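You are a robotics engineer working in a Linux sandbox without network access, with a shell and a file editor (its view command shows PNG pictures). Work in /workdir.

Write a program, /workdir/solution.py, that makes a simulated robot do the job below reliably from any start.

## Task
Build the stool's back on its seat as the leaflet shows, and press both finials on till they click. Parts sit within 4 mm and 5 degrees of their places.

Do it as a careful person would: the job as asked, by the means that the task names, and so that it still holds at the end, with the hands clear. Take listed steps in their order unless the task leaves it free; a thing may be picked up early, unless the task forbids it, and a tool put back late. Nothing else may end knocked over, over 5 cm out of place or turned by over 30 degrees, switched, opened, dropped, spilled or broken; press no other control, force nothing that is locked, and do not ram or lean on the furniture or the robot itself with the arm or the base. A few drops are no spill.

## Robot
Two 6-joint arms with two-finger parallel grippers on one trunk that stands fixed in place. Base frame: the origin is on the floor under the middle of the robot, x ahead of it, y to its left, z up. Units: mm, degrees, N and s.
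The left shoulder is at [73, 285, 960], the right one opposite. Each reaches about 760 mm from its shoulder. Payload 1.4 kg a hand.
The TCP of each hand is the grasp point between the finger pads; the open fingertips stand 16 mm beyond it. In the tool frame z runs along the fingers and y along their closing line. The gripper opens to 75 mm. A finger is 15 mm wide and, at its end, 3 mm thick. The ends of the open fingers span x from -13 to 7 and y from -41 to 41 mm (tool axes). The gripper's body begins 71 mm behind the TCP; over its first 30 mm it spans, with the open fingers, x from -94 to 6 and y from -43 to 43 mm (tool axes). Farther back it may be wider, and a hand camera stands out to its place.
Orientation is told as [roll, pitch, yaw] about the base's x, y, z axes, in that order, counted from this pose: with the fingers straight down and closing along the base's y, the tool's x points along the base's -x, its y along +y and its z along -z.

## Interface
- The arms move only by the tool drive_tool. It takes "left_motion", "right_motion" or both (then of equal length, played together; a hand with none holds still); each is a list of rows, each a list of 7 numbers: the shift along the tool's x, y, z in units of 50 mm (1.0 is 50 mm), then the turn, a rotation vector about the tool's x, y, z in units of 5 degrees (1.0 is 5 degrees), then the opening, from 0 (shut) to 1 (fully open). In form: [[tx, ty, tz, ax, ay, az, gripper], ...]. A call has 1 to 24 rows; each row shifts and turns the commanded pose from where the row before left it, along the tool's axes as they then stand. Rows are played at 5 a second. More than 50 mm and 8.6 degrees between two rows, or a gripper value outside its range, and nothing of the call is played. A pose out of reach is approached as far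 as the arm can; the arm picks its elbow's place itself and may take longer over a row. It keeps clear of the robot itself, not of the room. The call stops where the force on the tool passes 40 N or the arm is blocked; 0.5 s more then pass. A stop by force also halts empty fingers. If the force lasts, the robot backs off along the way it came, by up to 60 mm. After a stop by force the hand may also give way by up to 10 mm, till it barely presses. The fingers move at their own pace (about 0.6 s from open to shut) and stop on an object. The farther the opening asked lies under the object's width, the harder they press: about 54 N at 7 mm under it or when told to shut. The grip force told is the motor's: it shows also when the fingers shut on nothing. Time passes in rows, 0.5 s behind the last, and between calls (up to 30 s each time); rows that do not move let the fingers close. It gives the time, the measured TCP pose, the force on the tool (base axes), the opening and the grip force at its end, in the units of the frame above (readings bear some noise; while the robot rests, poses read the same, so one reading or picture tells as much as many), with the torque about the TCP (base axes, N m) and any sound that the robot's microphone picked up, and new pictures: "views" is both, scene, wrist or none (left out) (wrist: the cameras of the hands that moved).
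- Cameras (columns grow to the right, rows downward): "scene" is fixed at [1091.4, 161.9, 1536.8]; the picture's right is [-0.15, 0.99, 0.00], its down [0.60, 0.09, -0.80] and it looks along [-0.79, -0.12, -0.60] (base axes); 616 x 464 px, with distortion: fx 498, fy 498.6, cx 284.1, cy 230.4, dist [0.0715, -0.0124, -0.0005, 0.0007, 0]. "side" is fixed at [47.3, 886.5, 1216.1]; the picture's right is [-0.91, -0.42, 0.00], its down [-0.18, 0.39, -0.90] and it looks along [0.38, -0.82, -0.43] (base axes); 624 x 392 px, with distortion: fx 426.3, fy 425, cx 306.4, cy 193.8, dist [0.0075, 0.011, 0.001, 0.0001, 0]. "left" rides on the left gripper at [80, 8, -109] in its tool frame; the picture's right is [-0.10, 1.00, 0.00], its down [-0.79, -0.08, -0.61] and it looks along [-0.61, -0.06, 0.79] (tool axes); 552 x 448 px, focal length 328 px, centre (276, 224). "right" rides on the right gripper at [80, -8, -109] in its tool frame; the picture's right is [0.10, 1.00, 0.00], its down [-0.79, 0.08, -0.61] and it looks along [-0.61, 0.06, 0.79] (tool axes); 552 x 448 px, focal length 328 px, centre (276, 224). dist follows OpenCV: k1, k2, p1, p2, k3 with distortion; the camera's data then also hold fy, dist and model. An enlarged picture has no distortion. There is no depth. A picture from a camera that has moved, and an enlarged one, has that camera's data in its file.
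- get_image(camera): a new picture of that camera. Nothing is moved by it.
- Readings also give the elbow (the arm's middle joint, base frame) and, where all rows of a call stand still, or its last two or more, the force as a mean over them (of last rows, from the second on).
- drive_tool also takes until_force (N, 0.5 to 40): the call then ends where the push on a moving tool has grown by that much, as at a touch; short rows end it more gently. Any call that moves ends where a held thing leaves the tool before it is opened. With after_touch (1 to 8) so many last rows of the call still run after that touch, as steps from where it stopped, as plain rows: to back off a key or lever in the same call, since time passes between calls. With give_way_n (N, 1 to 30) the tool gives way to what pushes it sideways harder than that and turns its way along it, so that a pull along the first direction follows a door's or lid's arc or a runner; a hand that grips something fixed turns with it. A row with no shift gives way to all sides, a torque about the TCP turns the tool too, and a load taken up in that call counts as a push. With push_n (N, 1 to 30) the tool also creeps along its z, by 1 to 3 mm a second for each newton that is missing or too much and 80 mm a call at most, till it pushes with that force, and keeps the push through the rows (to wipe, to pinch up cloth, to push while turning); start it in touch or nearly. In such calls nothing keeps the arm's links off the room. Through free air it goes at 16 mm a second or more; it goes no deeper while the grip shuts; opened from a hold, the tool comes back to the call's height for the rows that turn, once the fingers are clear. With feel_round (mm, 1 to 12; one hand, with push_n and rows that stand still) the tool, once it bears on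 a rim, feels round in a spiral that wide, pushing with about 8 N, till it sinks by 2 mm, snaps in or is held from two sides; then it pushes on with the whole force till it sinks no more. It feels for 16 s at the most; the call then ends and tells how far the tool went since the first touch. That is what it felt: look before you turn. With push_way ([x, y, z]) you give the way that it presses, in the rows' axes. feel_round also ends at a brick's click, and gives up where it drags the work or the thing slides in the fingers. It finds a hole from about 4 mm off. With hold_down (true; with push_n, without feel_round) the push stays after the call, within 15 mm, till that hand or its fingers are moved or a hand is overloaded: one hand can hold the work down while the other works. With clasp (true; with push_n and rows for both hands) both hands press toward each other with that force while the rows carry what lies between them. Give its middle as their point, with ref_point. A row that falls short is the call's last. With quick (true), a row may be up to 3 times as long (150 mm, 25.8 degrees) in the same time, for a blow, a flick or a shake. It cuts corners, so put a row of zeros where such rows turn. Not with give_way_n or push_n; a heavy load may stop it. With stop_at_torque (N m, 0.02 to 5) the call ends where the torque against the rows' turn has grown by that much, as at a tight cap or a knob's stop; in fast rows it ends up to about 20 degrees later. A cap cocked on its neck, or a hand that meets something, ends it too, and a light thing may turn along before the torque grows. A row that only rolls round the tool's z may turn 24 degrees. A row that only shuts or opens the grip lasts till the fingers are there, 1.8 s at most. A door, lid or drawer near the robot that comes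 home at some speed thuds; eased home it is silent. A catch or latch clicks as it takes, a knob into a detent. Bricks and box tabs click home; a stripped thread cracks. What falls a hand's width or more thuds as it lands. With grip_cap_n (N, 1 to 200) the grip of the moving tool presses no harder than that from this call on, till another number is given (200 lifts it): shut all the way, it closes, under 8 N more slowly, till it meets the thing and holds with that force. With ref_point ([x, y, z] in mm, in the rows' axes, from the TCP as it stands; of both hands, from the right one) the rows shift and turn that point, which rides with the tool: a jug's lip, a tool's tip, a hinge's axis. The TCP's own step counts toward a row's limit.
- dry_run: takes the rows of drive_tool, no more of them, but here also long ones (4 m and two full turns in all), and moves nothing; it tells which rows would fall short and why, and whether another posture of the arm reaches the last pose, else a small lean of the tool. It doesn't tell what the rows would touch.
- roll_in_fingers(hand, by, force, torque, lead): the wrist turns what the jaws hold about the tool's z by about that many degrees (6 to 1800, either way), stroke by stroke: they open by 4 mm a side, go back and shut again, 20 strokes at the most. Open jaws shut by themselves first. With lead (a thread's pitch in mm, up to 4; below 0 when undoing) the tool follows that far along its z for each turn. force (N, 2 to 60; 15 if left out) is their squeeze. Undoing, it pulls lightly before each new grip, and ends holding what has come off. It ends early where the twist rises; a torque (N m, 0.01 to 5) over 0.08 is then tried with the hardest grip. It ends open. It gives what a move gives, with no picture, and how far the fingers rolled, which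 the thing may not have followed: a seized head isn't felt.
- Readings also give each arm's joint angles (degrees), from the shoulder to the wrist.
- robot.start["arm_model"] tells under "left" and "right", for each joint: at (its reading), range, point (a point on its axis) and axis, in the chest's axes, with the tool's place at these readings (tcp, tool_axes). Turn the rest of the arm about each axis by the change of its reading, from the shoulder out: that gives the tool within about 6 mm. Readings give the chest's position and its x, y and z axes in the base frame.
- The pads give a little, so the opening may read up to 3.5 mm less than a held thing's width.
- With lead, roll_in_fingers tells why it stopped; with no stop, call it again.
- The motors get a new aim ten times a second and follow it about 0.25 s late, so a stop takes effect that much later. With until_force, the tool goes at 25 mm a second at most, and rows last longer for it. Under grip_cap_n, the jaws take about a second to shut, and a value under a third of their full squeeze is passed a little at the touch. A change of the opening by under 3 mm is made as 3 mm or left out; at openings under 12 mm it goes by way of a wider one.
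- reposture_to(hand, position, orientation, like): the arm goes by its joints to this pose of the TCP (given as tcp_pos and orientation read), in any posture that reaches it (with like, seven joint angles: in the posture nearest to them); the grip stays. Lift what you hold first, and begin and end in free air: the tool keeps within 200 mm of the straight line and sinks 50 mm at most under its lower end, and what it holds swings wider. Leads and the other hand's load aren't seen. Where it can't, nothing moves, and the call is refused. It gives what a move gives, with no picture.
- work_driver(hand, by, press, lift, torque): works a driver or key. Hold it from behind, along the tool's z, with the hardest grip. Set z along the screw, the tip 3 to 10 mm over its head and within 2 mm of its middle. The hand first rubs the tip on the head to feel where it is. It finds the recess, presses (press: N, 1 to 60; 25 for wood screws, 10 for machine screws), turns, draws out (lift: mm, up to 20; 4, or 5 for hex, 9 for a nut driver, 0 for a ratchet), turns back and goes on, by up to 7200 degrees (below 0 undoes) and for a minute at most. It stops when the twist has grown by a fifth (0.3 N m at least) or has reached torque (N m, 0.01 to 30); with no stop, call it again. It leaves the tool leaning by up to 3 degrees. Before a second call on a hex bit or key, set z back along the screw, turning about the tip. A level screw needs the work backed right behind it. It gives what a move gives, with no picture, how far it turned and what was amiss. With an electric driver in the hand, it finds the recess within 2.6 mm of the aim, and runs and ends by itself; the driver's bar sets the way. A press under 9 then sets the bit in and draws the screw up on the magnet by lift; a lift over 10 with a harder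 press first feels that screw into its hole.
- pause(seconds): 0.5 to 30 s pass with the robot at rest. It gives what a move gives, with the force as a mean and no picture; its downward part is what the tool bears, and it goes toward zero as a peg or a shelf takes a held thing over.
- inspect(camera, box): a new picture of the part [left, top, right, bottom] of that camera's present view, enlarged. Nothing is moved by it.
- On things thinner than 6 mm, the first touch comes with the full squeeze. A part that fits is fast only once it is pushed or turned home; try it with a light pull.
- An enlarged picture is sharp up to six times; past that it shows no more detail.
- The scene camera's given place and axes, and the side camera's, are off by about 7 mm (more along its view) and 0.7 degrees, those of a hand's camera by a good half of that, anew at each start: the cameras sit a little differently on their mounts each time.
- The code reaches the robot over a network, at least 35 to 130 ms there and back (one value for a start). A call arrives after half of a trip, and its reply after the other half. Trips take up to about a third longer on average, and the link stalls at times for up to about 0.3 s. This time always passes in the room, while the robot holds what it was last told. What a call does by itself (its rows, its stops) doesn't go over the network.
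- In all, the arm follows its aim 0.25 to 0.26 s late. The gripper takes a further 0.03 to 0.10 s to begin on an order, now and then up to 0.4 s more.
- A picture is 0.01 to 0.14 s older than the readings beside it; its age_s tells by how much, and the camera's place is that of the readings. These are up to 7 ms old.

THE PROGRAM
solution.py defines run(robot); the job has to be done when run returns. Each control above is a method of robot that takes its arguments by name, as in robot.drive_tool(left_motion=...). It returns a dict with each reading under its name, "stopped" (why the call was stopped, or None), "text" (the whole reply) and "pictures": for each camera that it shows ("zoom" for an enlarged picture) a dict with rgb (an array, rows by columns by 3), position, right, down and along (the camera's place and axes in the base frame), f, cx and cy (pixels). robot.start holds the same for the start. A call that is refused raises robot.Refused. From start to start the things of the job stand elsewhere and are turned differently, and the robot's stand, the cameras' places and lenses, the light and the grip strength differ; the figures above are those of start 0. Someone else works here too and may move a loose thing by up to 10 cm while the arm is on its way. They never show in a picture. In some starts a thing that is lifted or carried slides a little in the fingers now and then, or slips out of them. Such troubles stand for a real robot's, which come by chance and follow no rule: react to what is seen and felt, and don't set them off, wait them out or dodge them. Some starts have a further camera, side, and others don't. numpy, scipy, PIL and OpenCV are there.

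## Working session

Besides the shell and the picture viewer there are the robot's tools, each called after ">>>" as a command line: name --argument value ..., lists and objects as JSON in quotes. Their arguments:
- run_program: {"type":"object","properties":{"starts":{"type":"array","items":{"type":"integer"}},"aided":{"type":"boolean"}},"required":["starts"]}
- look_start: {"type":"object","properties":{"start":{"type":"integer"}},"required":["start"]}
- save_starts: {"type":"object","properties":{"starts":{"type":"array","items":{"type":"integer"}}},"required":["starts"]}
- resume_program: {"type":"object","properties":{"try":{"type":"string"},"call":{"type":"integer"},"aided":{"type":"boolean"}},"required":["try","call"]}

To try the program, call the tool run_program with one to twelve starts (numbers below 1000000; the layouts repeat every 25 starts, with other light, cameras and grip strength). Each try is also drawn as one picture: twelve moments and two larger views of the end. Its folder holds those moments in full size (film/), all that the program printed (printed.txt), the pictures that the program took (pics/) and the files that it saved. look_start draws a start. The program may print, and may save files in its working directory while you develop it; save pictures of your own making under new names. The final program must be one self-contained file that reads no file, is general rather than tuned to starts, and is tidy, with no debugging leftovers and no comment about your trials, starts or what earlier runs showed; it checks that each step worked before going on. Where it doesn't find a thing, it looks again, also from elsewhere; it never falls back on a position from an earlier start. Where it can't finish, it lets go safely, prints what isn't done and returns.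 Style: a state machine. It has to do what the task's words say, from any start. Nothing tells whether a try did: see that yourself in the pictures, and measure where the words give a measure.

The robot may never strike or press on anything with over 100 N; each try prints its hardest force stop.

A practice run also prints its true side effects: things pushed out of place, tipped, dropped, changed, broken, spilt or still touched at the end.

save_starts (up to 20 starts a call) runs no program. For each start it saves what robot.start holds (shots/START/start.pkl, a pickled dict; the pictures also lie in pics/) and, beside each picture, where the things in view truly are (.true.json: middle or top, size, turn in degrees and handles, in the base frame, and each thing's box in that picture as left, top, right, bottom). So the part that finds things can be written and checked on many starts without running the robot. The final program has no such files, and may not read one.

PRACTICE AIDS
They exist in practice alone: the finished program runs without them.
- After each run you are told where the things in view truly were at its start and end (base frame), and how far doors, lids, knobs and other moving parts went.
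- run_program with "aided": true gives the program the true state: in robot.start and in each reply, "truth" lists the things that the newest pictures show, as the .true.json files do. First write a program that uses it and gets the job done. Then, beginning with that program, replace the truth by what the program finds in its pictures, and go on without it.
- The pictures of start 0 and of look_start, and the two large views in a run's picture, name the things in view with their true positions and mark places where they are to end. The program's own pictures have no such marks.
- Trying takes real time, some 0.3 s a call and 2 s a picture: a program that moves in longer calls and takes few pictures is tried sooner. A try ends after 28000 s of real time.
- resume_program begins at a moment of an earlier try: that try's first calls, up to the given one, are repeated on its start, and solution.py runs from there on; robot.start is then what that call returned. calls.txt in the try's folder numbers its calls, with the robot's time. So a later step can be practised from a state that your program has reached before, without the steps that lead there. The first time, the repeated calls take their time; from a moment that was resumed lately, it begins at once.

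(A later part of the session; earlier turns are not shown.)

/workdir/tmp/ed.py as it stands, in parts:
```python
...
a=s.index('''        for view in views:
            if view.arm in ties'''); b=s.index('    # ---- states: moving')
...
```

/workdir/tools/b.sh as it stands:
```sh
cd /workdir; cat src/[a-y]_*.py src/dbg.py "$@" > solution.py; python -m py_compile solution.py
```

>>> run_program --starts '[300,301,302,303,304,305,306,307,308,309,310,311]'

```text
start 300: the program ran to its end; ended at 1692 s after 714 calls; force stops 0; side effects: none; picture: runs/035_start300/film.png
truly, at the start (base frame, mm): back post middle [475.0, -340.0, 842.0], turned -90.0 degrees; spindle middle [405.0, -200.0, 827.0], turned -90.0 degrees; spindle middle [335.0, -270.0, 827.0], turned -90.0 degrees; spindle middle [405.0, -270.0, 827.0], turned -90.0 degrees; spindle middle [405.0, -340.0, 827.0], turned -90.0 degrees; spindle middle [475.0, -270.0, 827.0], turned -90.0 degrees; spindle middle [335.0, -200.0, 827.0], turned -90.0 degrees; back post middle [475.0, -200.0, 842.0], turned -90.0 degrees; back rail middle [357.0, 369.0, 756.0], turned 154.0 degrees; ball finial middle [417.0, -463.0, 754.0], turned -75.0 degrees; ball finial middle [231.0, -309.0, 754.0], turned 82.0 degrees; stool seat middle [357.0, 50.0, 754.0], turned -90.0 degrees
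truly, at the end (base frame, mm): back post middle [400.0, -72.0, 845.0], turned 56.0 degrees; spindle middle [466.0, 115.0, 830.0], turned -1.0 degrees; spindle middle [438.0, -48.0, 830.0], turned -10.0 degrees; spindle middle [480.0, 28.0, 830.0], turned -102.0 degrees; spindle middle [480.0, 73.0, 830.0], turned -34.0 degrees; spindle middle [465.0, -14.0, 830.0], turned -66.0 degrees; spindle middle [437.0, 150.0, 830.0], turned -56.0 degrees; back post middle [400.0, 173.0, 845.0], turned -102.0 degrees; back rail middle [439.0, 50.0, 914.0], turned -90.0 degrees; ball finial middle [400.0, -72.0, 949.0], turned -57.0 degrees; ball finial middle [400.0, 173.0, 949.0], turned 174.0 degrees; leaflet middle [660.0, 316.0, 873.0], turned -86.0 degrees; stool seat middle [358.0, 51.0, 754.0], turned -90.0 degrees
the pegs are not seen as they stood in the rack
the right post does not go in
the post has turned in the fingers
the finial was not gripped
the left finial does not go in
the left finial does not go in
the finial is not seen in front of the hand

start 301: the program ran to its end; ended at 995 s after 464 calls; force stops 0; side effects: none; picture: runs/035_start301/film.png
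truly, at the start (base frame, mm): back post middle [575.0, -390.0, 842.0], turned -90.0 degrees; spindle middle [505.0, -250.0, 827.0], turned -90.0 degrees; spindle middle [435.0, -320.0, 827.0], turned -90.0 degrees; spindle middle [505.0, -320.0, 827.0], turned -90.0 degrees; spindle middle [505.0, -390.0, 827.0], turned -90.0 degrees; spindle middle [575.0, -320.0, 827.0], turned -90.0 degrees; spindle middle [435.0, -250.0, 827.0], turned -90.0 degrees; back post middle [575.0, -250.0, 842.0], turned -90.0 degrees; back rail middle [453.0, 358.0, 756.0], turned 3.0 degrees; ball finial middle [535.0, -198.0, 754.0], turned 47.0 degrees; ball finial middle [303.0, -199.0, 754.0], turned -33.0 degrees; stool seat middle [458.0, 0.0, 754.0], turned -90.0 degrees
truly, at the end (base frame, mm): back post middle [499.0, -122.0, 845.0], turned -80.0 degrees; spindle middle [580.0, -22.0, 830.0], turned -38.0 degrees; spindle middle [537.0, 99.0, 830.0], turned -30.0 degrees; spindle middle [580.0, 22.0, 830.0], turned -6.0 degrees; spindle middle [565.0, -64.0, 830.0], turned -46.0 degrees; spindle middle [537.0, -99.0, 830.0], turned -59.0 degrees; spindle middle [565.0, 64.0, 830.0], turned -9.0 degrees; back post middle [500.0, 123.0, 845.0], turned -37.0 degrees; back rail middle [539.0, 0.0, 914.0], turned -90.0 degrees; ball finial middle [500.0, -122.0, 949.0], turned 76.0 degrees; ball finial middle [500.0, 122.0, 949.0], turned 48.0 degrees
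the right finial does not go in

start 302: the program ran to its end; ended at 1114 s after 494 calls; force stops 0; side effects: none; picture: runs/035_start302/film.png
truly, at the start (base frame, mm): back post middle [525.0, -290.0, 842.0], turned -90.0 degrees; spindle middle [455.0, -150.0, 827.0], turned -90.0 degrees; spindle middle [385.0, -220.0, 827.0], turned -90.0 degrees; spindle middle [455.0, -220.0, 827.0], turned -90.0 degrees; spindle middle [455.0, -290.0, 827.0], turned -90.0 degrees; spindle middle [525.0, -220.0, 827.0], turned -90.0 degrees; spindle middle [385.0, -150.0, 827.0], turned -90.0 degrees; back post middle [525.0, -150.0, 842.0], turned -90.0 degrees; back rail middle [452.0, 400.0, 756.0], turned -1.0 degrees; ball finial middle [372.0, -104.0, 754.0], turned 152.0 degrees; ball finial middle [368.0, -387.0, 754.0], turned 148.0 degrees; stool seat middle [408.0, 100.0, 754.0], turned -90.0 degrees
truly, at the end (base frame, mm): back post middle [450.0, -23.0, 845.0], turned -66.0 degrees; spindle middle [530.0, 122.0, 830.0], turned -15.0 degrees; spindle middle [530.0, 78.0, 830.0], turned -25.0 degrees; spindle middle [516.0, 35.0, 830.0], turned -60.0 degrees; spindle middle [515.0, 164.0, 830.0], turned -8.0 degrees; spindle middle [488.0, 1.0, 830.0], turned -55.0 degrees; spindle middle [487.0, 199.0, 830.0], turned -49.0 degrees; back post middle [450.0, 222.0, 845.0], turned -89.0 degrees; back rail middle [489.0, 100.0, 914.0], turned -90.0 degrees; ball finial middle [450.0, -23.0, 949.0], turned 11.0 degrees; ball finial middle [450.0, 222.0, 949.0], turned -47.0 degrees; stool seat middle [408.0, 100.0, 754.0], turned -90.0 degrees
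the rail is not seen in front of the hand
the right finial does not go in

start 303: the program ran to its end; ended at 989 s after 460 calls; force stops 0; side effects: none; picture: runs/035_start303/film.png
truly, at the start (base frame, mm): back post middle [575.0, -390.0, 842.0], turned -90.0 degrees; spindle middle [505.0, -250.0, 827.0], turned -90.0 degrees; spindle middle [435.0, -320.0, 827.0], turned -90.0 degrees; spindle middle [505.0, -320.0, 827.0], turned -90.0 degrees; spindle middle [505.0, -390.0, 827.0], turned -90.0 degrees; spindle middle [575.0, -320.0, 827.0], turned -90.0 degrees; spindle middle [435.0, -250.0, 827.0], turned -90.0 degrees; back post middle [575.0, -250.0, 842.0], turned -90.0 degrees; back rail middle [472.0, 368.0, 756.0], turned -50.0 degrees; ball finial middle [486.0, -494.0, 754.0], turned -106.0 degrees; ball finial middle [329.0, -254.0, 754.0], turned 154.0 degrees; stool seat middle [458.0, 0.0, 754.0], turned -90.0 degrees
truly, at the end (base frame, mm): back post middle [500.0, -122.0, 845.0], turned -58.0 degrees; spindle middle [580.0, -22.0, 830.0], turned -47.0 degrees; spindle middle [565.0, 64.0, 830.0], turned -9.0 degrees; spindle middle [580.0, 22.0, 830.0], turned -15.0 degrees; spindle middle [565.0, -65.0, 830.0], turned -56.0 degrees; spindle middle [537.0, -99.0, 830.0], turned -63.0 degrees; spindle middle [537.0, 99.0, 830.0], turned -76.0 degrees; back post middle [500.0, 122.0, 845.0], turned -89.0 degrees; back rail middle [539.0, 0.0, 914.0], turned -90.0 degrees; ball finial middle [500.0, -122.0, 949.0], turned -160.0 degrees; ball finial middle [500.0, 122.0, 949.0], turned -108.0 degrees
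the right post does not go in

start 304: the program ran to its end; ended at 1005 s after 458 calls; force stops 0; side effects: none; picture: runs/035_start304/film.png
truly, at the start (base frame, mm): back post middle [575.0, -290.0, 842.0], turned -90.0 degrees; spindle middle [505.0, -150.0, 827.0], turned -90.0 degrees; spindle middle [435.0, -220.0, 827.0], turned -90.0 degrees; spindle middle [505.0, -220.0, 827.0], turned -90.0 degrees; spindle middle [505.0, -290.0, 827.0], turned -90.0 degrees; spindle middle [575.0, -220.0, 827.0], turned -90.0 degrees; spindle middle [435.0, -150.0, 827.0], turned -90.0 degrees; back post middle [575.0, -150.0, 842.0], turned -90.0 degrees; back rail middle [440.0, 503.0, 756.0], turned -49.0 degrees; ball finial middle [444.0, -101.0, 754.0], turned 126.0 degrees; ball finial middle [336.0, -176.0, 754.0], turned 83.0 degrees; stool seat middle [458.0, 100.0, 754.0], turned -90.0 degrees
truly, at the end (base frame, mm): back post middle [500.0, -22.0, 845.0], turned -74.0 degrees; spindle middle [566.0, 36.0, 830.0], turned -74.0 degrees; spindle middle [580.0, 122.0, 830.0], turned -56.0 degrees; spindle middle [581.0, 78.0, 830.0], turned -35.0 degrees; spindle middle [565.0, 164.0, 830.0], turned -37.0 degrees; spindle middle [538.0, 1.0, 830.0], turned -67.0 degrees; spindle middle [537.0, 199.0, 830.0], turned -66.0 degrees; back post middle [500.0, 222.0, 845.0], turned -88.0 degrees; back rail middle [539.0, 100.0, 914.0], turned -90.0 degrees; ball finial middle [500.0, 222.0, 949.0], turned 54.0 degrees; ball finial middle [500.0, -22.0, 949.0], turned -143.0 degrees; stool seat middle [458.0, 100.0, 754.0], turned -90.0 degrees

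start 305: the program ran to its end; ended at 1079 s after 478 calls; force stops 0; side effects: none; picture: runs/035_start305/film.png
truly, at the start (base frame, mm): back post middle [475.0, -340.0, 842.0], turned -90.0 degrees; spindle middle [405.0, -200.0, 827.0], turned -90.0 degrees; spindle middle [335.0, -270.0, 827.0], turned -90.0 degrees; spindle middle [405.0, -270.0, 827.0], turned -90.0 degrees; spindle middle [405.0, -340.0, 827.0], turned -90.0 degrees; spindle middle [475.0, -270.0, 827.0], turned -90.0 degrees; spindle middle [335.0, -200.0, 827.0], turned -90.0 degrees; back post middle [475.0, -200.0, 842.0], turned -90.0 degrees; back rail middle [430.0, 371.0, 756.0], turned -36.0 degrees; ball finial middle [557.0, -10.0, 754.0], turned 156.0 degrees; ball finial middle [210.0, -198.0, 754.0], turned -105.0 degrees; stool seat middle [358.0, 50.0, 754.0], turned -90.0 degrees
truly, at the end (base frame, mm): back post middle [400.0, -72.0, 845.0], turned -81.0 degrees; spindle middle [466.0, 115.0, 830.0], turned 0.0 degrees; spindle middle [480.0, 28.0, 830.0], turned 7.0 degrees; spindle middle [465.0, -14.0, 830.0], turned -32.0 degrees; spindle middle [480.0, 72.0, 830.0], turned -33.0 degrees; spindle middle [438.0, -49.0, 830.0], turned -60.0 degrees; spindle middle [437.0, 149.0, 830.0], turned -54.0 degrees; back post middle [400.0, 173.0, 845.0], turned -120.0 degrees; back rail middle [439.0, 50.0, 914.0], turned -90.0 degrees; ball finial middle [400.0, 173.0, 949.0], turned -91.0 degrees; ball finial middle [400.0, -72.0, 949.0], turned -122.0 degrees; stool seat middle [358.0, 50.0, 754.0], turned -90.0 degrees; leaflet middle [721.0, 444.0, 873.0], turned -87.0 degrees

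start 306: the program ran to its end; ended at 1005 s after 465 calls; force stops 0; side effects: none; picture: runs/035_start306/film.png
truly, at the start (base frame, mm): back post middle [525.0, -340.0, 842.0], turned -90.0 degrees; spindle middle [455.0, -200.0, 827.0], turned -90.0 degrees; spindle middle [385.0, -270.0, 827.0], turned -90.0 degrees; spindle middle [455.0, -270.0, 827.0], turned -90.0 degrees; spindle middle [455.0, -340.0, 827.0], turned -90.0 degrees; spindle middle [525.0, -270.0, 827.0], turned -90.0 degrees; spindle middle [385.0, -200.0, 827.0], turned -90.0 degrees; back post middle [525.0, -200.0, 842.0], turned -90.0 degrees; back rail middle [493.0, 378.0, 756.0], turned 119.0 degrees; ball finial middle [509.0, -430.0, 754.0], turned 25.0 degrees; ball finial middle [338.0, -332.0, 754.0], turned -116.0 degrees; stool seat middle [408.0, 50.0, 754.0], turned -90.0 degrees
truly, at the end (base frame, mm): back post middle [450.0, -72.0, 845.0], turned -52.0 degrees; spindle middle [530.0, 72.0, 830.0], turned -27.0 degrees; spindle middle [530.0, 27.0, 830.0], turned -15.0 degrees; spindle middle [516.0, -15.0, 830.0], turned -54.0 degrees; spindle middle [488.0, 149.0, 830.0], turned -47.0 degrees; spindle middle [488.0, -49.0, 830.0], turned -64.0 degrees; spindle middle [516.0, 114.0, 830.0], turned 11.0 degrees; back post middle [450.0, 172.0, 845.0], turned -89.0 degrees; back rail middle [489.0, 50.0, 914.0], turned -90.0 degrees; ball finial middle [450.0, -72.0, 949.0], turned 111.0 degrees; ball finial middle [450.0, 172.0, 949.0], turned -93.0 degrees; stool seat middle [408.0, 50.0, 754.0], turned -90.0 degrees

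start 307: the program ran to its end; ended at 1084 s after 481 calls; force stops 0; side effects: none; picture: runs/035_start307/film.png
truly, at the start (base frame, mm): back post middle [525.0, -290.0, 842.0], turned -90.0 degrees; spindle middle [455.0, -150.0, 827.0], turned -90.0 degrees; spindle middle [385.0, -220.0, 827.0], turned -90.0 degrees; spindle middle [455.0, -220.0, 827.0], turned -90.0 degrees; spindle middle [455.0, -290.0, 827.0], turned -90.0 degrees; spindle middle [525.0, -220.0, 827.0], turned -90.0 degrees; spindle middle [385.0, -150.0, 827.0], turned -90.0 degrees; back post middle [525.0, -150.0, 842.0], turned -90.0 degrees; back rail middle [392.0, 428.0, 756.0], turned 172.0 degrees; ball finial middle [471.0, -417.0, 754.0], turned -144.0 degrees; ball finial middle [620.0, -3.0, 754.0], turned 55.0 degrees; stool seat middle [407.0, 100.0, 754.0], turned -90.0 degrees
truly, at the end (base frame, mm): back post middle [450.0, -22.0, 845.0], turned -76.0 degrees; spindle middle [515.0, 36.0, 830.0], turned -73.0 degrees; spindle middle [530.0, 122.0, 830.0], turned -53.0 degrees; spindle middle [530.0, 78.0, 830.0], turned -51.0 degrees; spindle middle [515.0, 165.0, 830.0], turned -38.0 degrees; spindle middle [487.0, 1.0, 830.0], turned -62.0 degrees; spindle middle [487.0, 199.0, 830.0], turned -52.0 degrees; back post middle [450.0, 223.0, 845.0], turned -100.0 degrees; back rail middle [489.0, 100.0, 914.0], turned -90.0 degrees; ball finial middle [450.0, 223.0, 949.0], turned -66.0 degrees; ball finial middle [450.0, -22.0, 949.0], turned -79.0 degrees; stool seat middle [407.0, 100.0, 754.0], turned -90.0 degrees

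start 308: the program ran to its end; ended at 1082 s after 495 calls; force stops 0; side effects: none; picture: runs/035_start308/film.png
truly, at the start (base frame, mm): back post middle [625.0, -440.0, 842.0], turned -90.0 degrees; spindle middle [555.0, -300.0, 827.0], turned -90.0 degrees; spindle middle [485.0, -370.0, 827.0], turned -90.0 degrees; spindle middle [555.0, -370.0, 827.0], turned -90.0 degrees; spindle middle [555.0, -440.0, 827.0], turned -90.0 degrees; spindle middle [625.0, -370.0, 827.0], turned -90.0 degrees; spindle middle [485.0, -300.0, 827.0], turned -90.0 degrees; back post middle [625.0, -300.0, 842.0], turned -90.0 degrees; back rail middle [487.0, 307.0, 756.0], turned 130.0 degrees; ball finial middle [437.0, -314.0, 754.0], turned 160.0 degrees; ball finial middle [336.0, -304.0, 754.0], turned 57.0 degrees; stool seat middle [508.0, -50.0, 754.0], turned -90.0 degrees
truly, at the end (base frame, mm): back post middle [550.0, -172.0, 845.0], turned -80.0 degrees; spindle middle [630.0, -27.0, 830.0], turned -25.0 degrees; spindle middle [615.0, 15.0, 830.0], turned -29.0 degrees; spindle middle [630.0, -72.0, 830.0], turned -28.0 degrees; spindle middle [615.0, -114.0, 830.0], turned -48.0 degrees; spindle middle [587.0, -149.0, 830.0], turned -67.0 degrees; spindle middle [587.0, 49.0, 830.0], turned -60.0 degrees; back post middle [550.0, 73.0, 845.0], turned -67.0 degrees; back rail middle [589.0, -50.0, 914.0], turned -90.0 degrees; ball finial middle [550.0, -172.0, 949.0], turned 127.0 degrees; ball finial middle [550.0, 73.0, 949.0], turned -112.0 degrees

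start 309: the program ran to its end; ended at 1092 s after 499 calls; force stops 0; side effects: none; picture: runs/035_start309/film.png
truly, at the start (base frame, mm): back post middle [525.0, -290.0, 842.0], turned -90.0 degrees; spindle middle [455.0, -150.0, 827.0], turned -90.0 degrees; spindle middle [385.0, -220.0, 827.0], turned -90.0 degrees; spindle middle [455.0, -220.0, 827.0], turned -90.0 degrees; spindle middle [455.0, -290.0, 827.0], turned -90.0 degrees; spindle middle [525.0, -220.0, 827.0], turned -90.0 degrees; spindle middle [385.0, -150.0, 827.0], turned -90.0 degrees; back post middle [525.0, -150.0, 842.0], turned -90.0 degrees; back rail middle [388.0, 466.0, 756.0], turned -97.0 degrees; ball finial middle [603.0, -206.0, 754.0], turned 69.0 degrees; ball finial middle [603.0, -381.0, 754.0], turned 15.0 degrees; stool seat middle [408.0, 100.0, 754.0], turned -90.0 degrees
truly, at the end (base frame, mm): back post middle [450.0, -22.0, 845.0], turned -54.0 degrees; spindle middle [530.0, 122.0, 830.0], turned -18.0 degrees; spindle middle [530.0, 78.0, 830.0], turned -26.0 degrees; spindle middle [487.0, 1.0, 830.0], turned -24.0 degrees; spindle middle [515.0, 164.0, 830.0], turned -9.0 degrees; spindle middle [515.0, 36.0, 830.0], turned -81.0 degrees; spindle middle [487.0, 199.0, 830.0], turned -52.0 degrees; back post middle [450.0, 222.0, 845.0], turned -98.0 degrees; back rail middle [489.0, 100.0, 914.0], turned -90.0 degrees; ball finial middle [450.0, 222.0, 949.0], turned -48.0 degrees; ball finial middle [450.0, -23.0, 949.0], turned -61.0 degrees; stool seat middle [408.0, 100.0, 754.0], turned -90.0 degrees; leaflet middle [699.0, 505.0, 873.0], turned -103.0 degrees
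the pegs are not seen as they stood in the rack
the pegs are not seen as they stood in the rack
the pegs are not seen as they stood in the rack
the spindle is not seen in front of the hand

start 310: the program ran to its end; ended at 1087 s after 488 calls; force stops 0; side effects: none; picture: runs/035_start310/film.png
truly, at the start (base frame, mm): back post middle [575.0, -340.0, 842.0], turned -90.0 degrees; spindle middle [505.0, -200.0, 827.0], turned -90.0 degrees; spindle middle [435.0, -270.0, 827.0], turned -90.0 degrees; spindle middle [505.0, -270.0, 827.0], turned -90.0 degrees; spindle middle [505.0, -340.0, 827.0], turned -90.0 degrees; spindle middle [575.0, -270.0, 827.0], turned -90.0 degrees; spindle middle [435.0, -200.0, 827.0], turned -90.0 degrees; back post middle [575.0, -200.0, 842.0], turned -90.0 degrees; back rail middle [505.0, 364.0, 756.0], turned 166.0 degrees; ball finial middle [663.0, -455.0, 754.0], turned 136.0 degrees; ball finial middle [336.0, -181.0, 754.0], turned 66.0 degrees; stool seat middle [458.0, 50.0, 754.0], turned -90.0 degrees
truly, at the end (base frame, mm): back post middle [500.0, 172.0, 845.0], turned -98.0 degrees; spindle middle [565.0, -14.0, 830.0], turned -65.0 degrees; spindle middle [580.0, 72.0, 830.0], turned -25.0 degrees; spindle middle [580.0, 28.0, 830.0], turned -46.0 degrees; spindle middle [565.0, 114.0, 830.0], turned -37.0 degrees; spindle middle [537.0, -49.0, 830.0], turned -70.0 degrees; spindle middle [537.0, 149.0, 830.0], turned -60.0 degrees; back post middle [500.0, -72.0, 845.0], turned -77.0 degrees; back rail middle [539.0, 50.0, 914.0], turned -90.0 degrees; ball finial middle [500.0, 172.0, 949.0], turned 77.0 degrees; ball finial middle [500.0, -72.0, 949.0], turned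 -124.0 degrees; stool seat middle [458.0, 50.0, 754.0], turned -90.0 degrees

start 311: the program ran to its end; ended at 1074 s after 473 calls; force stops 0; side effects: none; picture: runs/035_start311/film.png
truly, at the start (base frame, mm): back post middle [575.0, -290.0, 842.0], turned -90.0 degrees; spindle middle [505.0, -150.0, 827.0], turned -90.0 degrees; spindle middle [435.0, -220.0, 827.0], turned -90.0 degrees; spindle middle [505.0, -220.0, 827.0], turned -90.0 degrees; spindle middle [505.0, -290.0, 827.0], turned -90.0 degrees; spindle middle [575.0, -220.0, 827.0], turned -90.0 degrees; spindle middle [435.0, -150.0, 827.0], turned -90.0 degrees; back post middle [575.0, -150.0, 842.0], turned -90.0 degrees; back rail middle [506.0, 460.0, 756.0], turned 62.0 degrees; ball finial middle [344.0, -97.0, 754.0], turned 144.0 degrees; ball finial middle [707.0, -106.0, 754.0], turned -47.0 degrees; stool seat middle [458.0, 100.0, 754.0], turned -90.0 degrees
truly, at the end (base frame, mm): back post middle [500.0, -22.0, 845.0], turned -76.0 degrees; spindle middle [565.0, 36.0, 830.0], turned -66.0 degrees; spindle middle [580.0, 122.0, 830.0], turned -22.0 degrees; spindle middle [580.0, 78.0, 830.0], turned -45.0 degrees; spindle middle [565.0, 164.0, 830.0], turned -38.0 degrees; spindle middle [537.0, 1.0, 830.0], turned -67.0 degrees; spindle middle [537.0, 199.0, 830.0], turned -52.0 degrees; back post middle [500.0, 222.0, 845.0], turned -82.0 degrees; back rail middle [539.0, 100.0, 914.0], turned -90.0 degrees; ball finial middle [500.0, -22.0, 949.0], turned 127.0 degrees; ball finial middle [500.0, 222.0, 949.0], turned -44.0 degrees; stool seat middle [458.0, 100.0, 754.0], turned -90.0 degrees
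```

```bash
cd /workdir; ls runs/035_start309; sed -n 1,5p runs/035_start309/calls.txt | cut -c1-200; grep -n "pause" runs/035_start309/calls.txt | wc -l; awk '{print $0}' runs/035_start309/calls.txt | cut -c1-110 | sed -n 50,330p | grep -n "get_image" | head -40; cat runs/035_start309/printed.txt | head
```

```text
calls.txt
film
film.png
pics
printed.txt
solution.py
1 1.9 s drive_tool
2 3.5 s pause
3 3.6 s get_image
4 6.0 s drive_tool
5 7.6 s pause
95
3:52 78.7 s get_image
6:55 82.6 s get_image
9:58 87.3 s get_image
12:61 91.7 s get_image
15:64 97.3 s get_image
20:69 137.3 s get_image
29:78 159.8 s get_image
34:83 171.3 s get_image
37:86 175.4 s get_image
42:91 184.0 s get_image
46:95 195.1 s get_image
59:108 229.5 s get_image
62:111 233.9 s get_image
67:116 245.2 s get_image
72:121 256.6 s get_image
77:126 267.9 s get_image
82:131 276.4 s get_image
86:135 286.6 s get_image
97:146 313.1 s get_image
102:151 324.8 s get_image
107:156 336.1 s get_image
112:161 344.6 s get_image
116:165 355.1 s get_image
129:178 386.3 s get_image
134:183 398.2 s get_image
140:189 407.4 s get_image
144:193 414.1 s get_image
148:197 423.7 s get_image
158:207 448.2 s get_image
163:212 459.9 s get_image
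168:217 468.7 s get_image
172:221 475.2 s get_image
175:224 479.7 s get_image
178:227 484.7 s get_image
182:231 491.6 s get_image
185:234 496.1 s get_image
188:237 502.6 s get_image
192:241 509.2 s get_image
195:244 513.6 s get_image
198:247 519.1 s get_image
the pegs are not seen as they stood in the rack
the pegs are not seen as they stood in the rack
the pegs are not seen as they stood in the rack
the spindle is not seen in front of the hand
```

View /workdir/runs/035_start309/film.png

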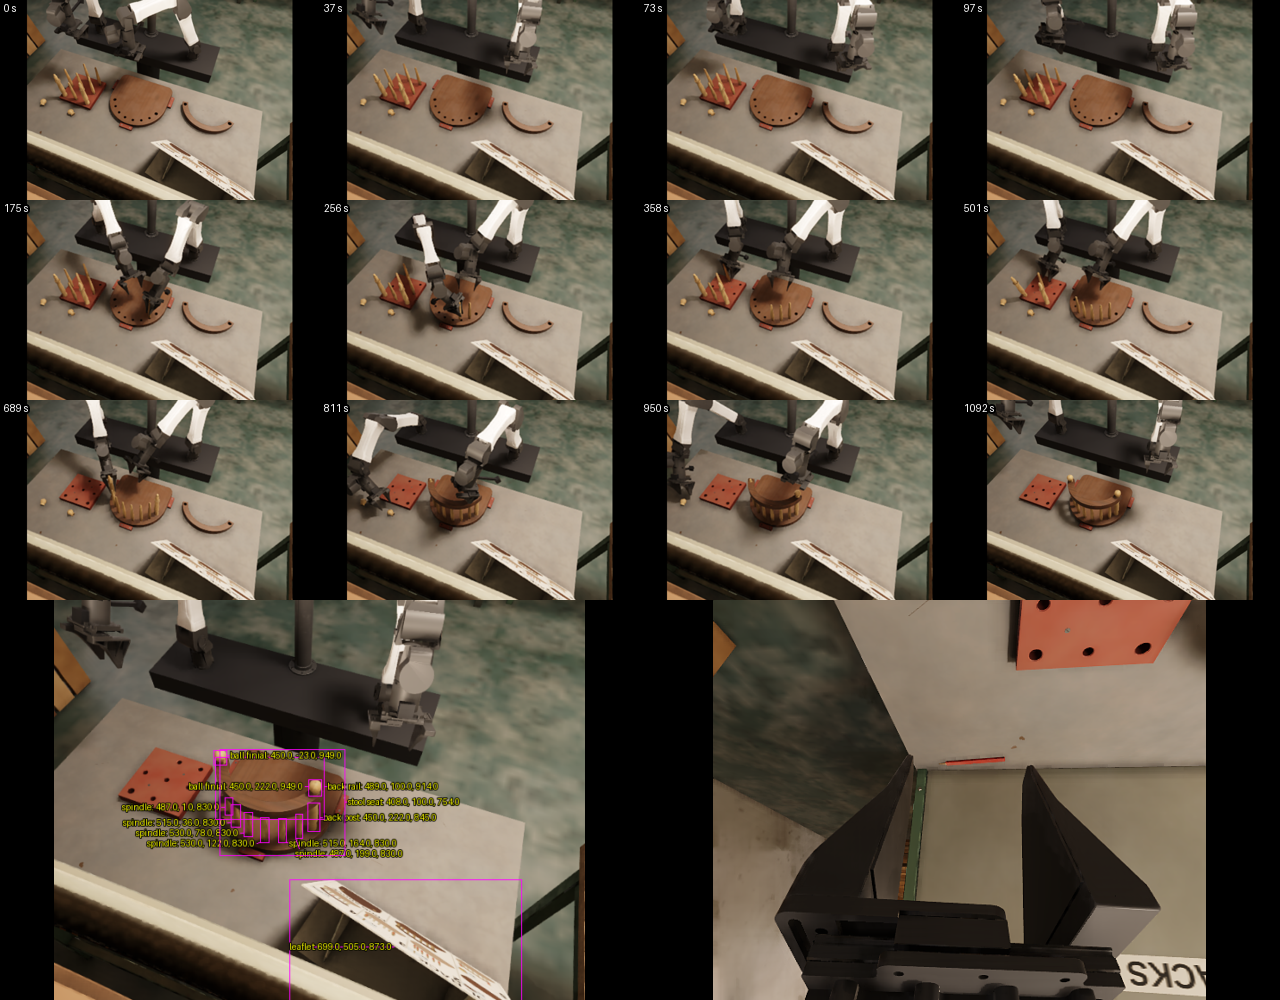

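```bash
cd /workdir; sed -n 219,275p runs/035_start309/calls.txt | tr '\n' ';' | sed 's/drive_tool/d/g'; ls runs/035_start309/pics | grep png | sed -n 1,200p | tr '\n' ' ' | cut -c1-1800
```

```text
219 473.5 s d;220 475.1 s pause;221 475.2 s get_image;222 477.9 s d;223 479.5 s pause;224 479.7 s get_image;225 483.0 s d;226 484.6 s pause;227 484.7 s get_image;228 487.0 s pause;229 489.9 s d;230 491.5 s pause;231 491.6 s get_image;232 494.4 s d;233 496.0 s pause;234 496.1 s get_image;235 500.9 s d;236 502.5 s pause;237 502.6 s get_image;238 504.5 s pause;239 507.4 s d;240 509.1 s pause;241 509.2 s get_image;242 511.9 s d;243 513.5 s pause;244 513.6 s get_image;245 517.4 s d;246 519.0 s pause;247 519.1 s get_image;248 521.3 s pause;249 525.1 s d;250 526.7 s pause;251 526.8 s get_image;252 529.5 s d;253 531.1 s pause;254 531.2 s get_image;255 535.8 s d;256 537.4 s pause;257 537.5 s get_image;258 540.4 s d;259 543.6 s d;260 547.0 s d;261 548.5 s d;262 551.7 s d;263 554.8 s d;264 556.4 s pause;265 560.1 s d;266 561.7 s pause;267 564.8 s d;268 566.5 s pause;269 566.6 s get_image;270 566.7 s inspect;271 570.7 s d;272 574.3 s d;273 578.0 s d;274 578.0 s get_image;275 578.2 s inspect;000_left.png 000_right.png 000_scene.png 000_side.png 003_left.png 009_left.png 013_left.png 017_left.png 021_left.png 024_left.png 028_left.png 034_right.png 038_right.png 042_right.png 046_right.png 050_right.png 053_right.png 057_left.png 061_right.png 065_right.png 068_right.png 072_right.png 076_right.png 080_right.png 087_left.png 098_left.png 099_zoom.png 104_left.png 105_zoom.png 108_left.png 109_zoom.png 113_left.png 114_zoom.png 118_right.png 134_right.png 135_zoom.png 137_right.png 138_zoom.png 143_right.png 144_zoom.png 149_right.png 150_zoom.png 154_right.png 155_zoom.png 160_right.png 161_zoom.png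 165_right.png 177_right.png 178_zoom.png 183_right.png 184_zoom.png 188_right.png 189_zoom.png 194_right.png 195_zoom.png 198_right.png 213_right.png 214_zoom.png 218_right.png 219_zoom.png 225_right.png 226_zoom.png 229_right.png 234_right.png 245_right.png 246_zoom.png 250_right.png 251_zoom.png 255_right.png 256_zoom.png 260_right.png 263_right.png 266_right.png 270_right.png 273_right.png 277_right.png 281_right.png 284_right.png 287_right.png 291_right.png 295_right.png 298_right.png 311_right.png 312_zoom.png 316_right.png 317_zoom.png 321_right.png 322_zoom.png 327_right.png 328_zoom.png 333_left.png 343_left.png 344_zoom.png 348_left.png 349_zoom.png 351_left.png 352_zoom.png 357_left.png 358_zoom.png 361_right.png 372_right.png 373_zoom.png 377_right.png 378_zoom.png 381_right.png 382_zoom.png 386_right.png 387_zoom.png 390_left.png 394_left.png 397_left.png 406_left.png 407_zoom.png 412_left.png 413_zoom.png 415_left.png 416_zoom.png 420_left.png 421_zoom.png 424_right.png 427_right.png 431_right.png 450_left.png 453_left.png 456_left.png 466_left.png 467_zoom.png 471_left.png 472_zoom.png 475_left.png 476_zoom.png 486_right.png 489_right.png 493_right.
```

```bash
cd /workdir; rm -f tmp/a.png; python - <<'E'
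import cv2,numpy as np
n=[260,263,266,270,273,277,281,284,287,291,295,298]
ims=[]
for k in n:
    im=cv2.imread('runs/035_start309/pics/%03d_right.png'%k)[::-1,::-1].copy(); cv2.putText(im,str(k),(5,20),0,0.7,(0,255,255),2); ims.append(cv2.resize(im,None,fx=.8,fy=.8))
cv2.imwrite('tmp/a.png',np.vstack([np.hstack(ims[i*4:i*4+4]) for i in range(3)]))
E
```

```text
(no output)
```

View /workdir/tmp/a.png

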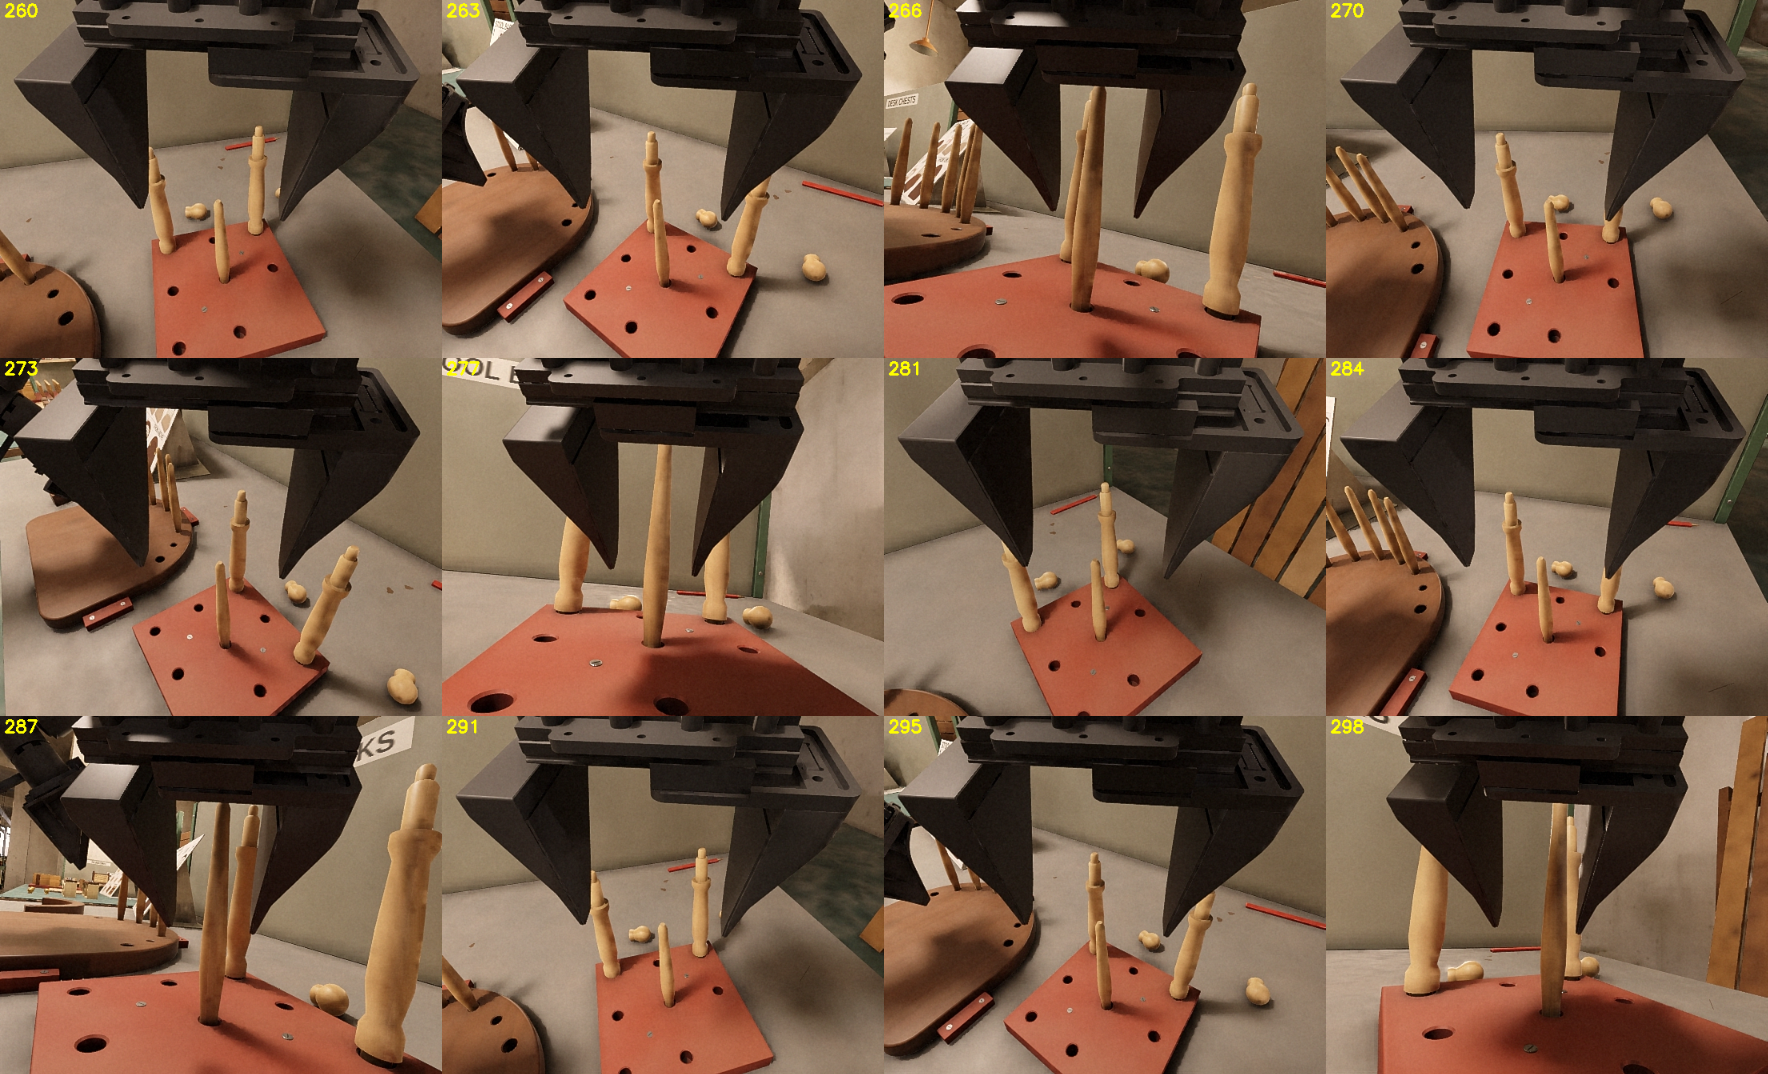

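```bash
cd /workdir; cp -r src src_035; sh tools/b.sh
```

```text
(no output)
```

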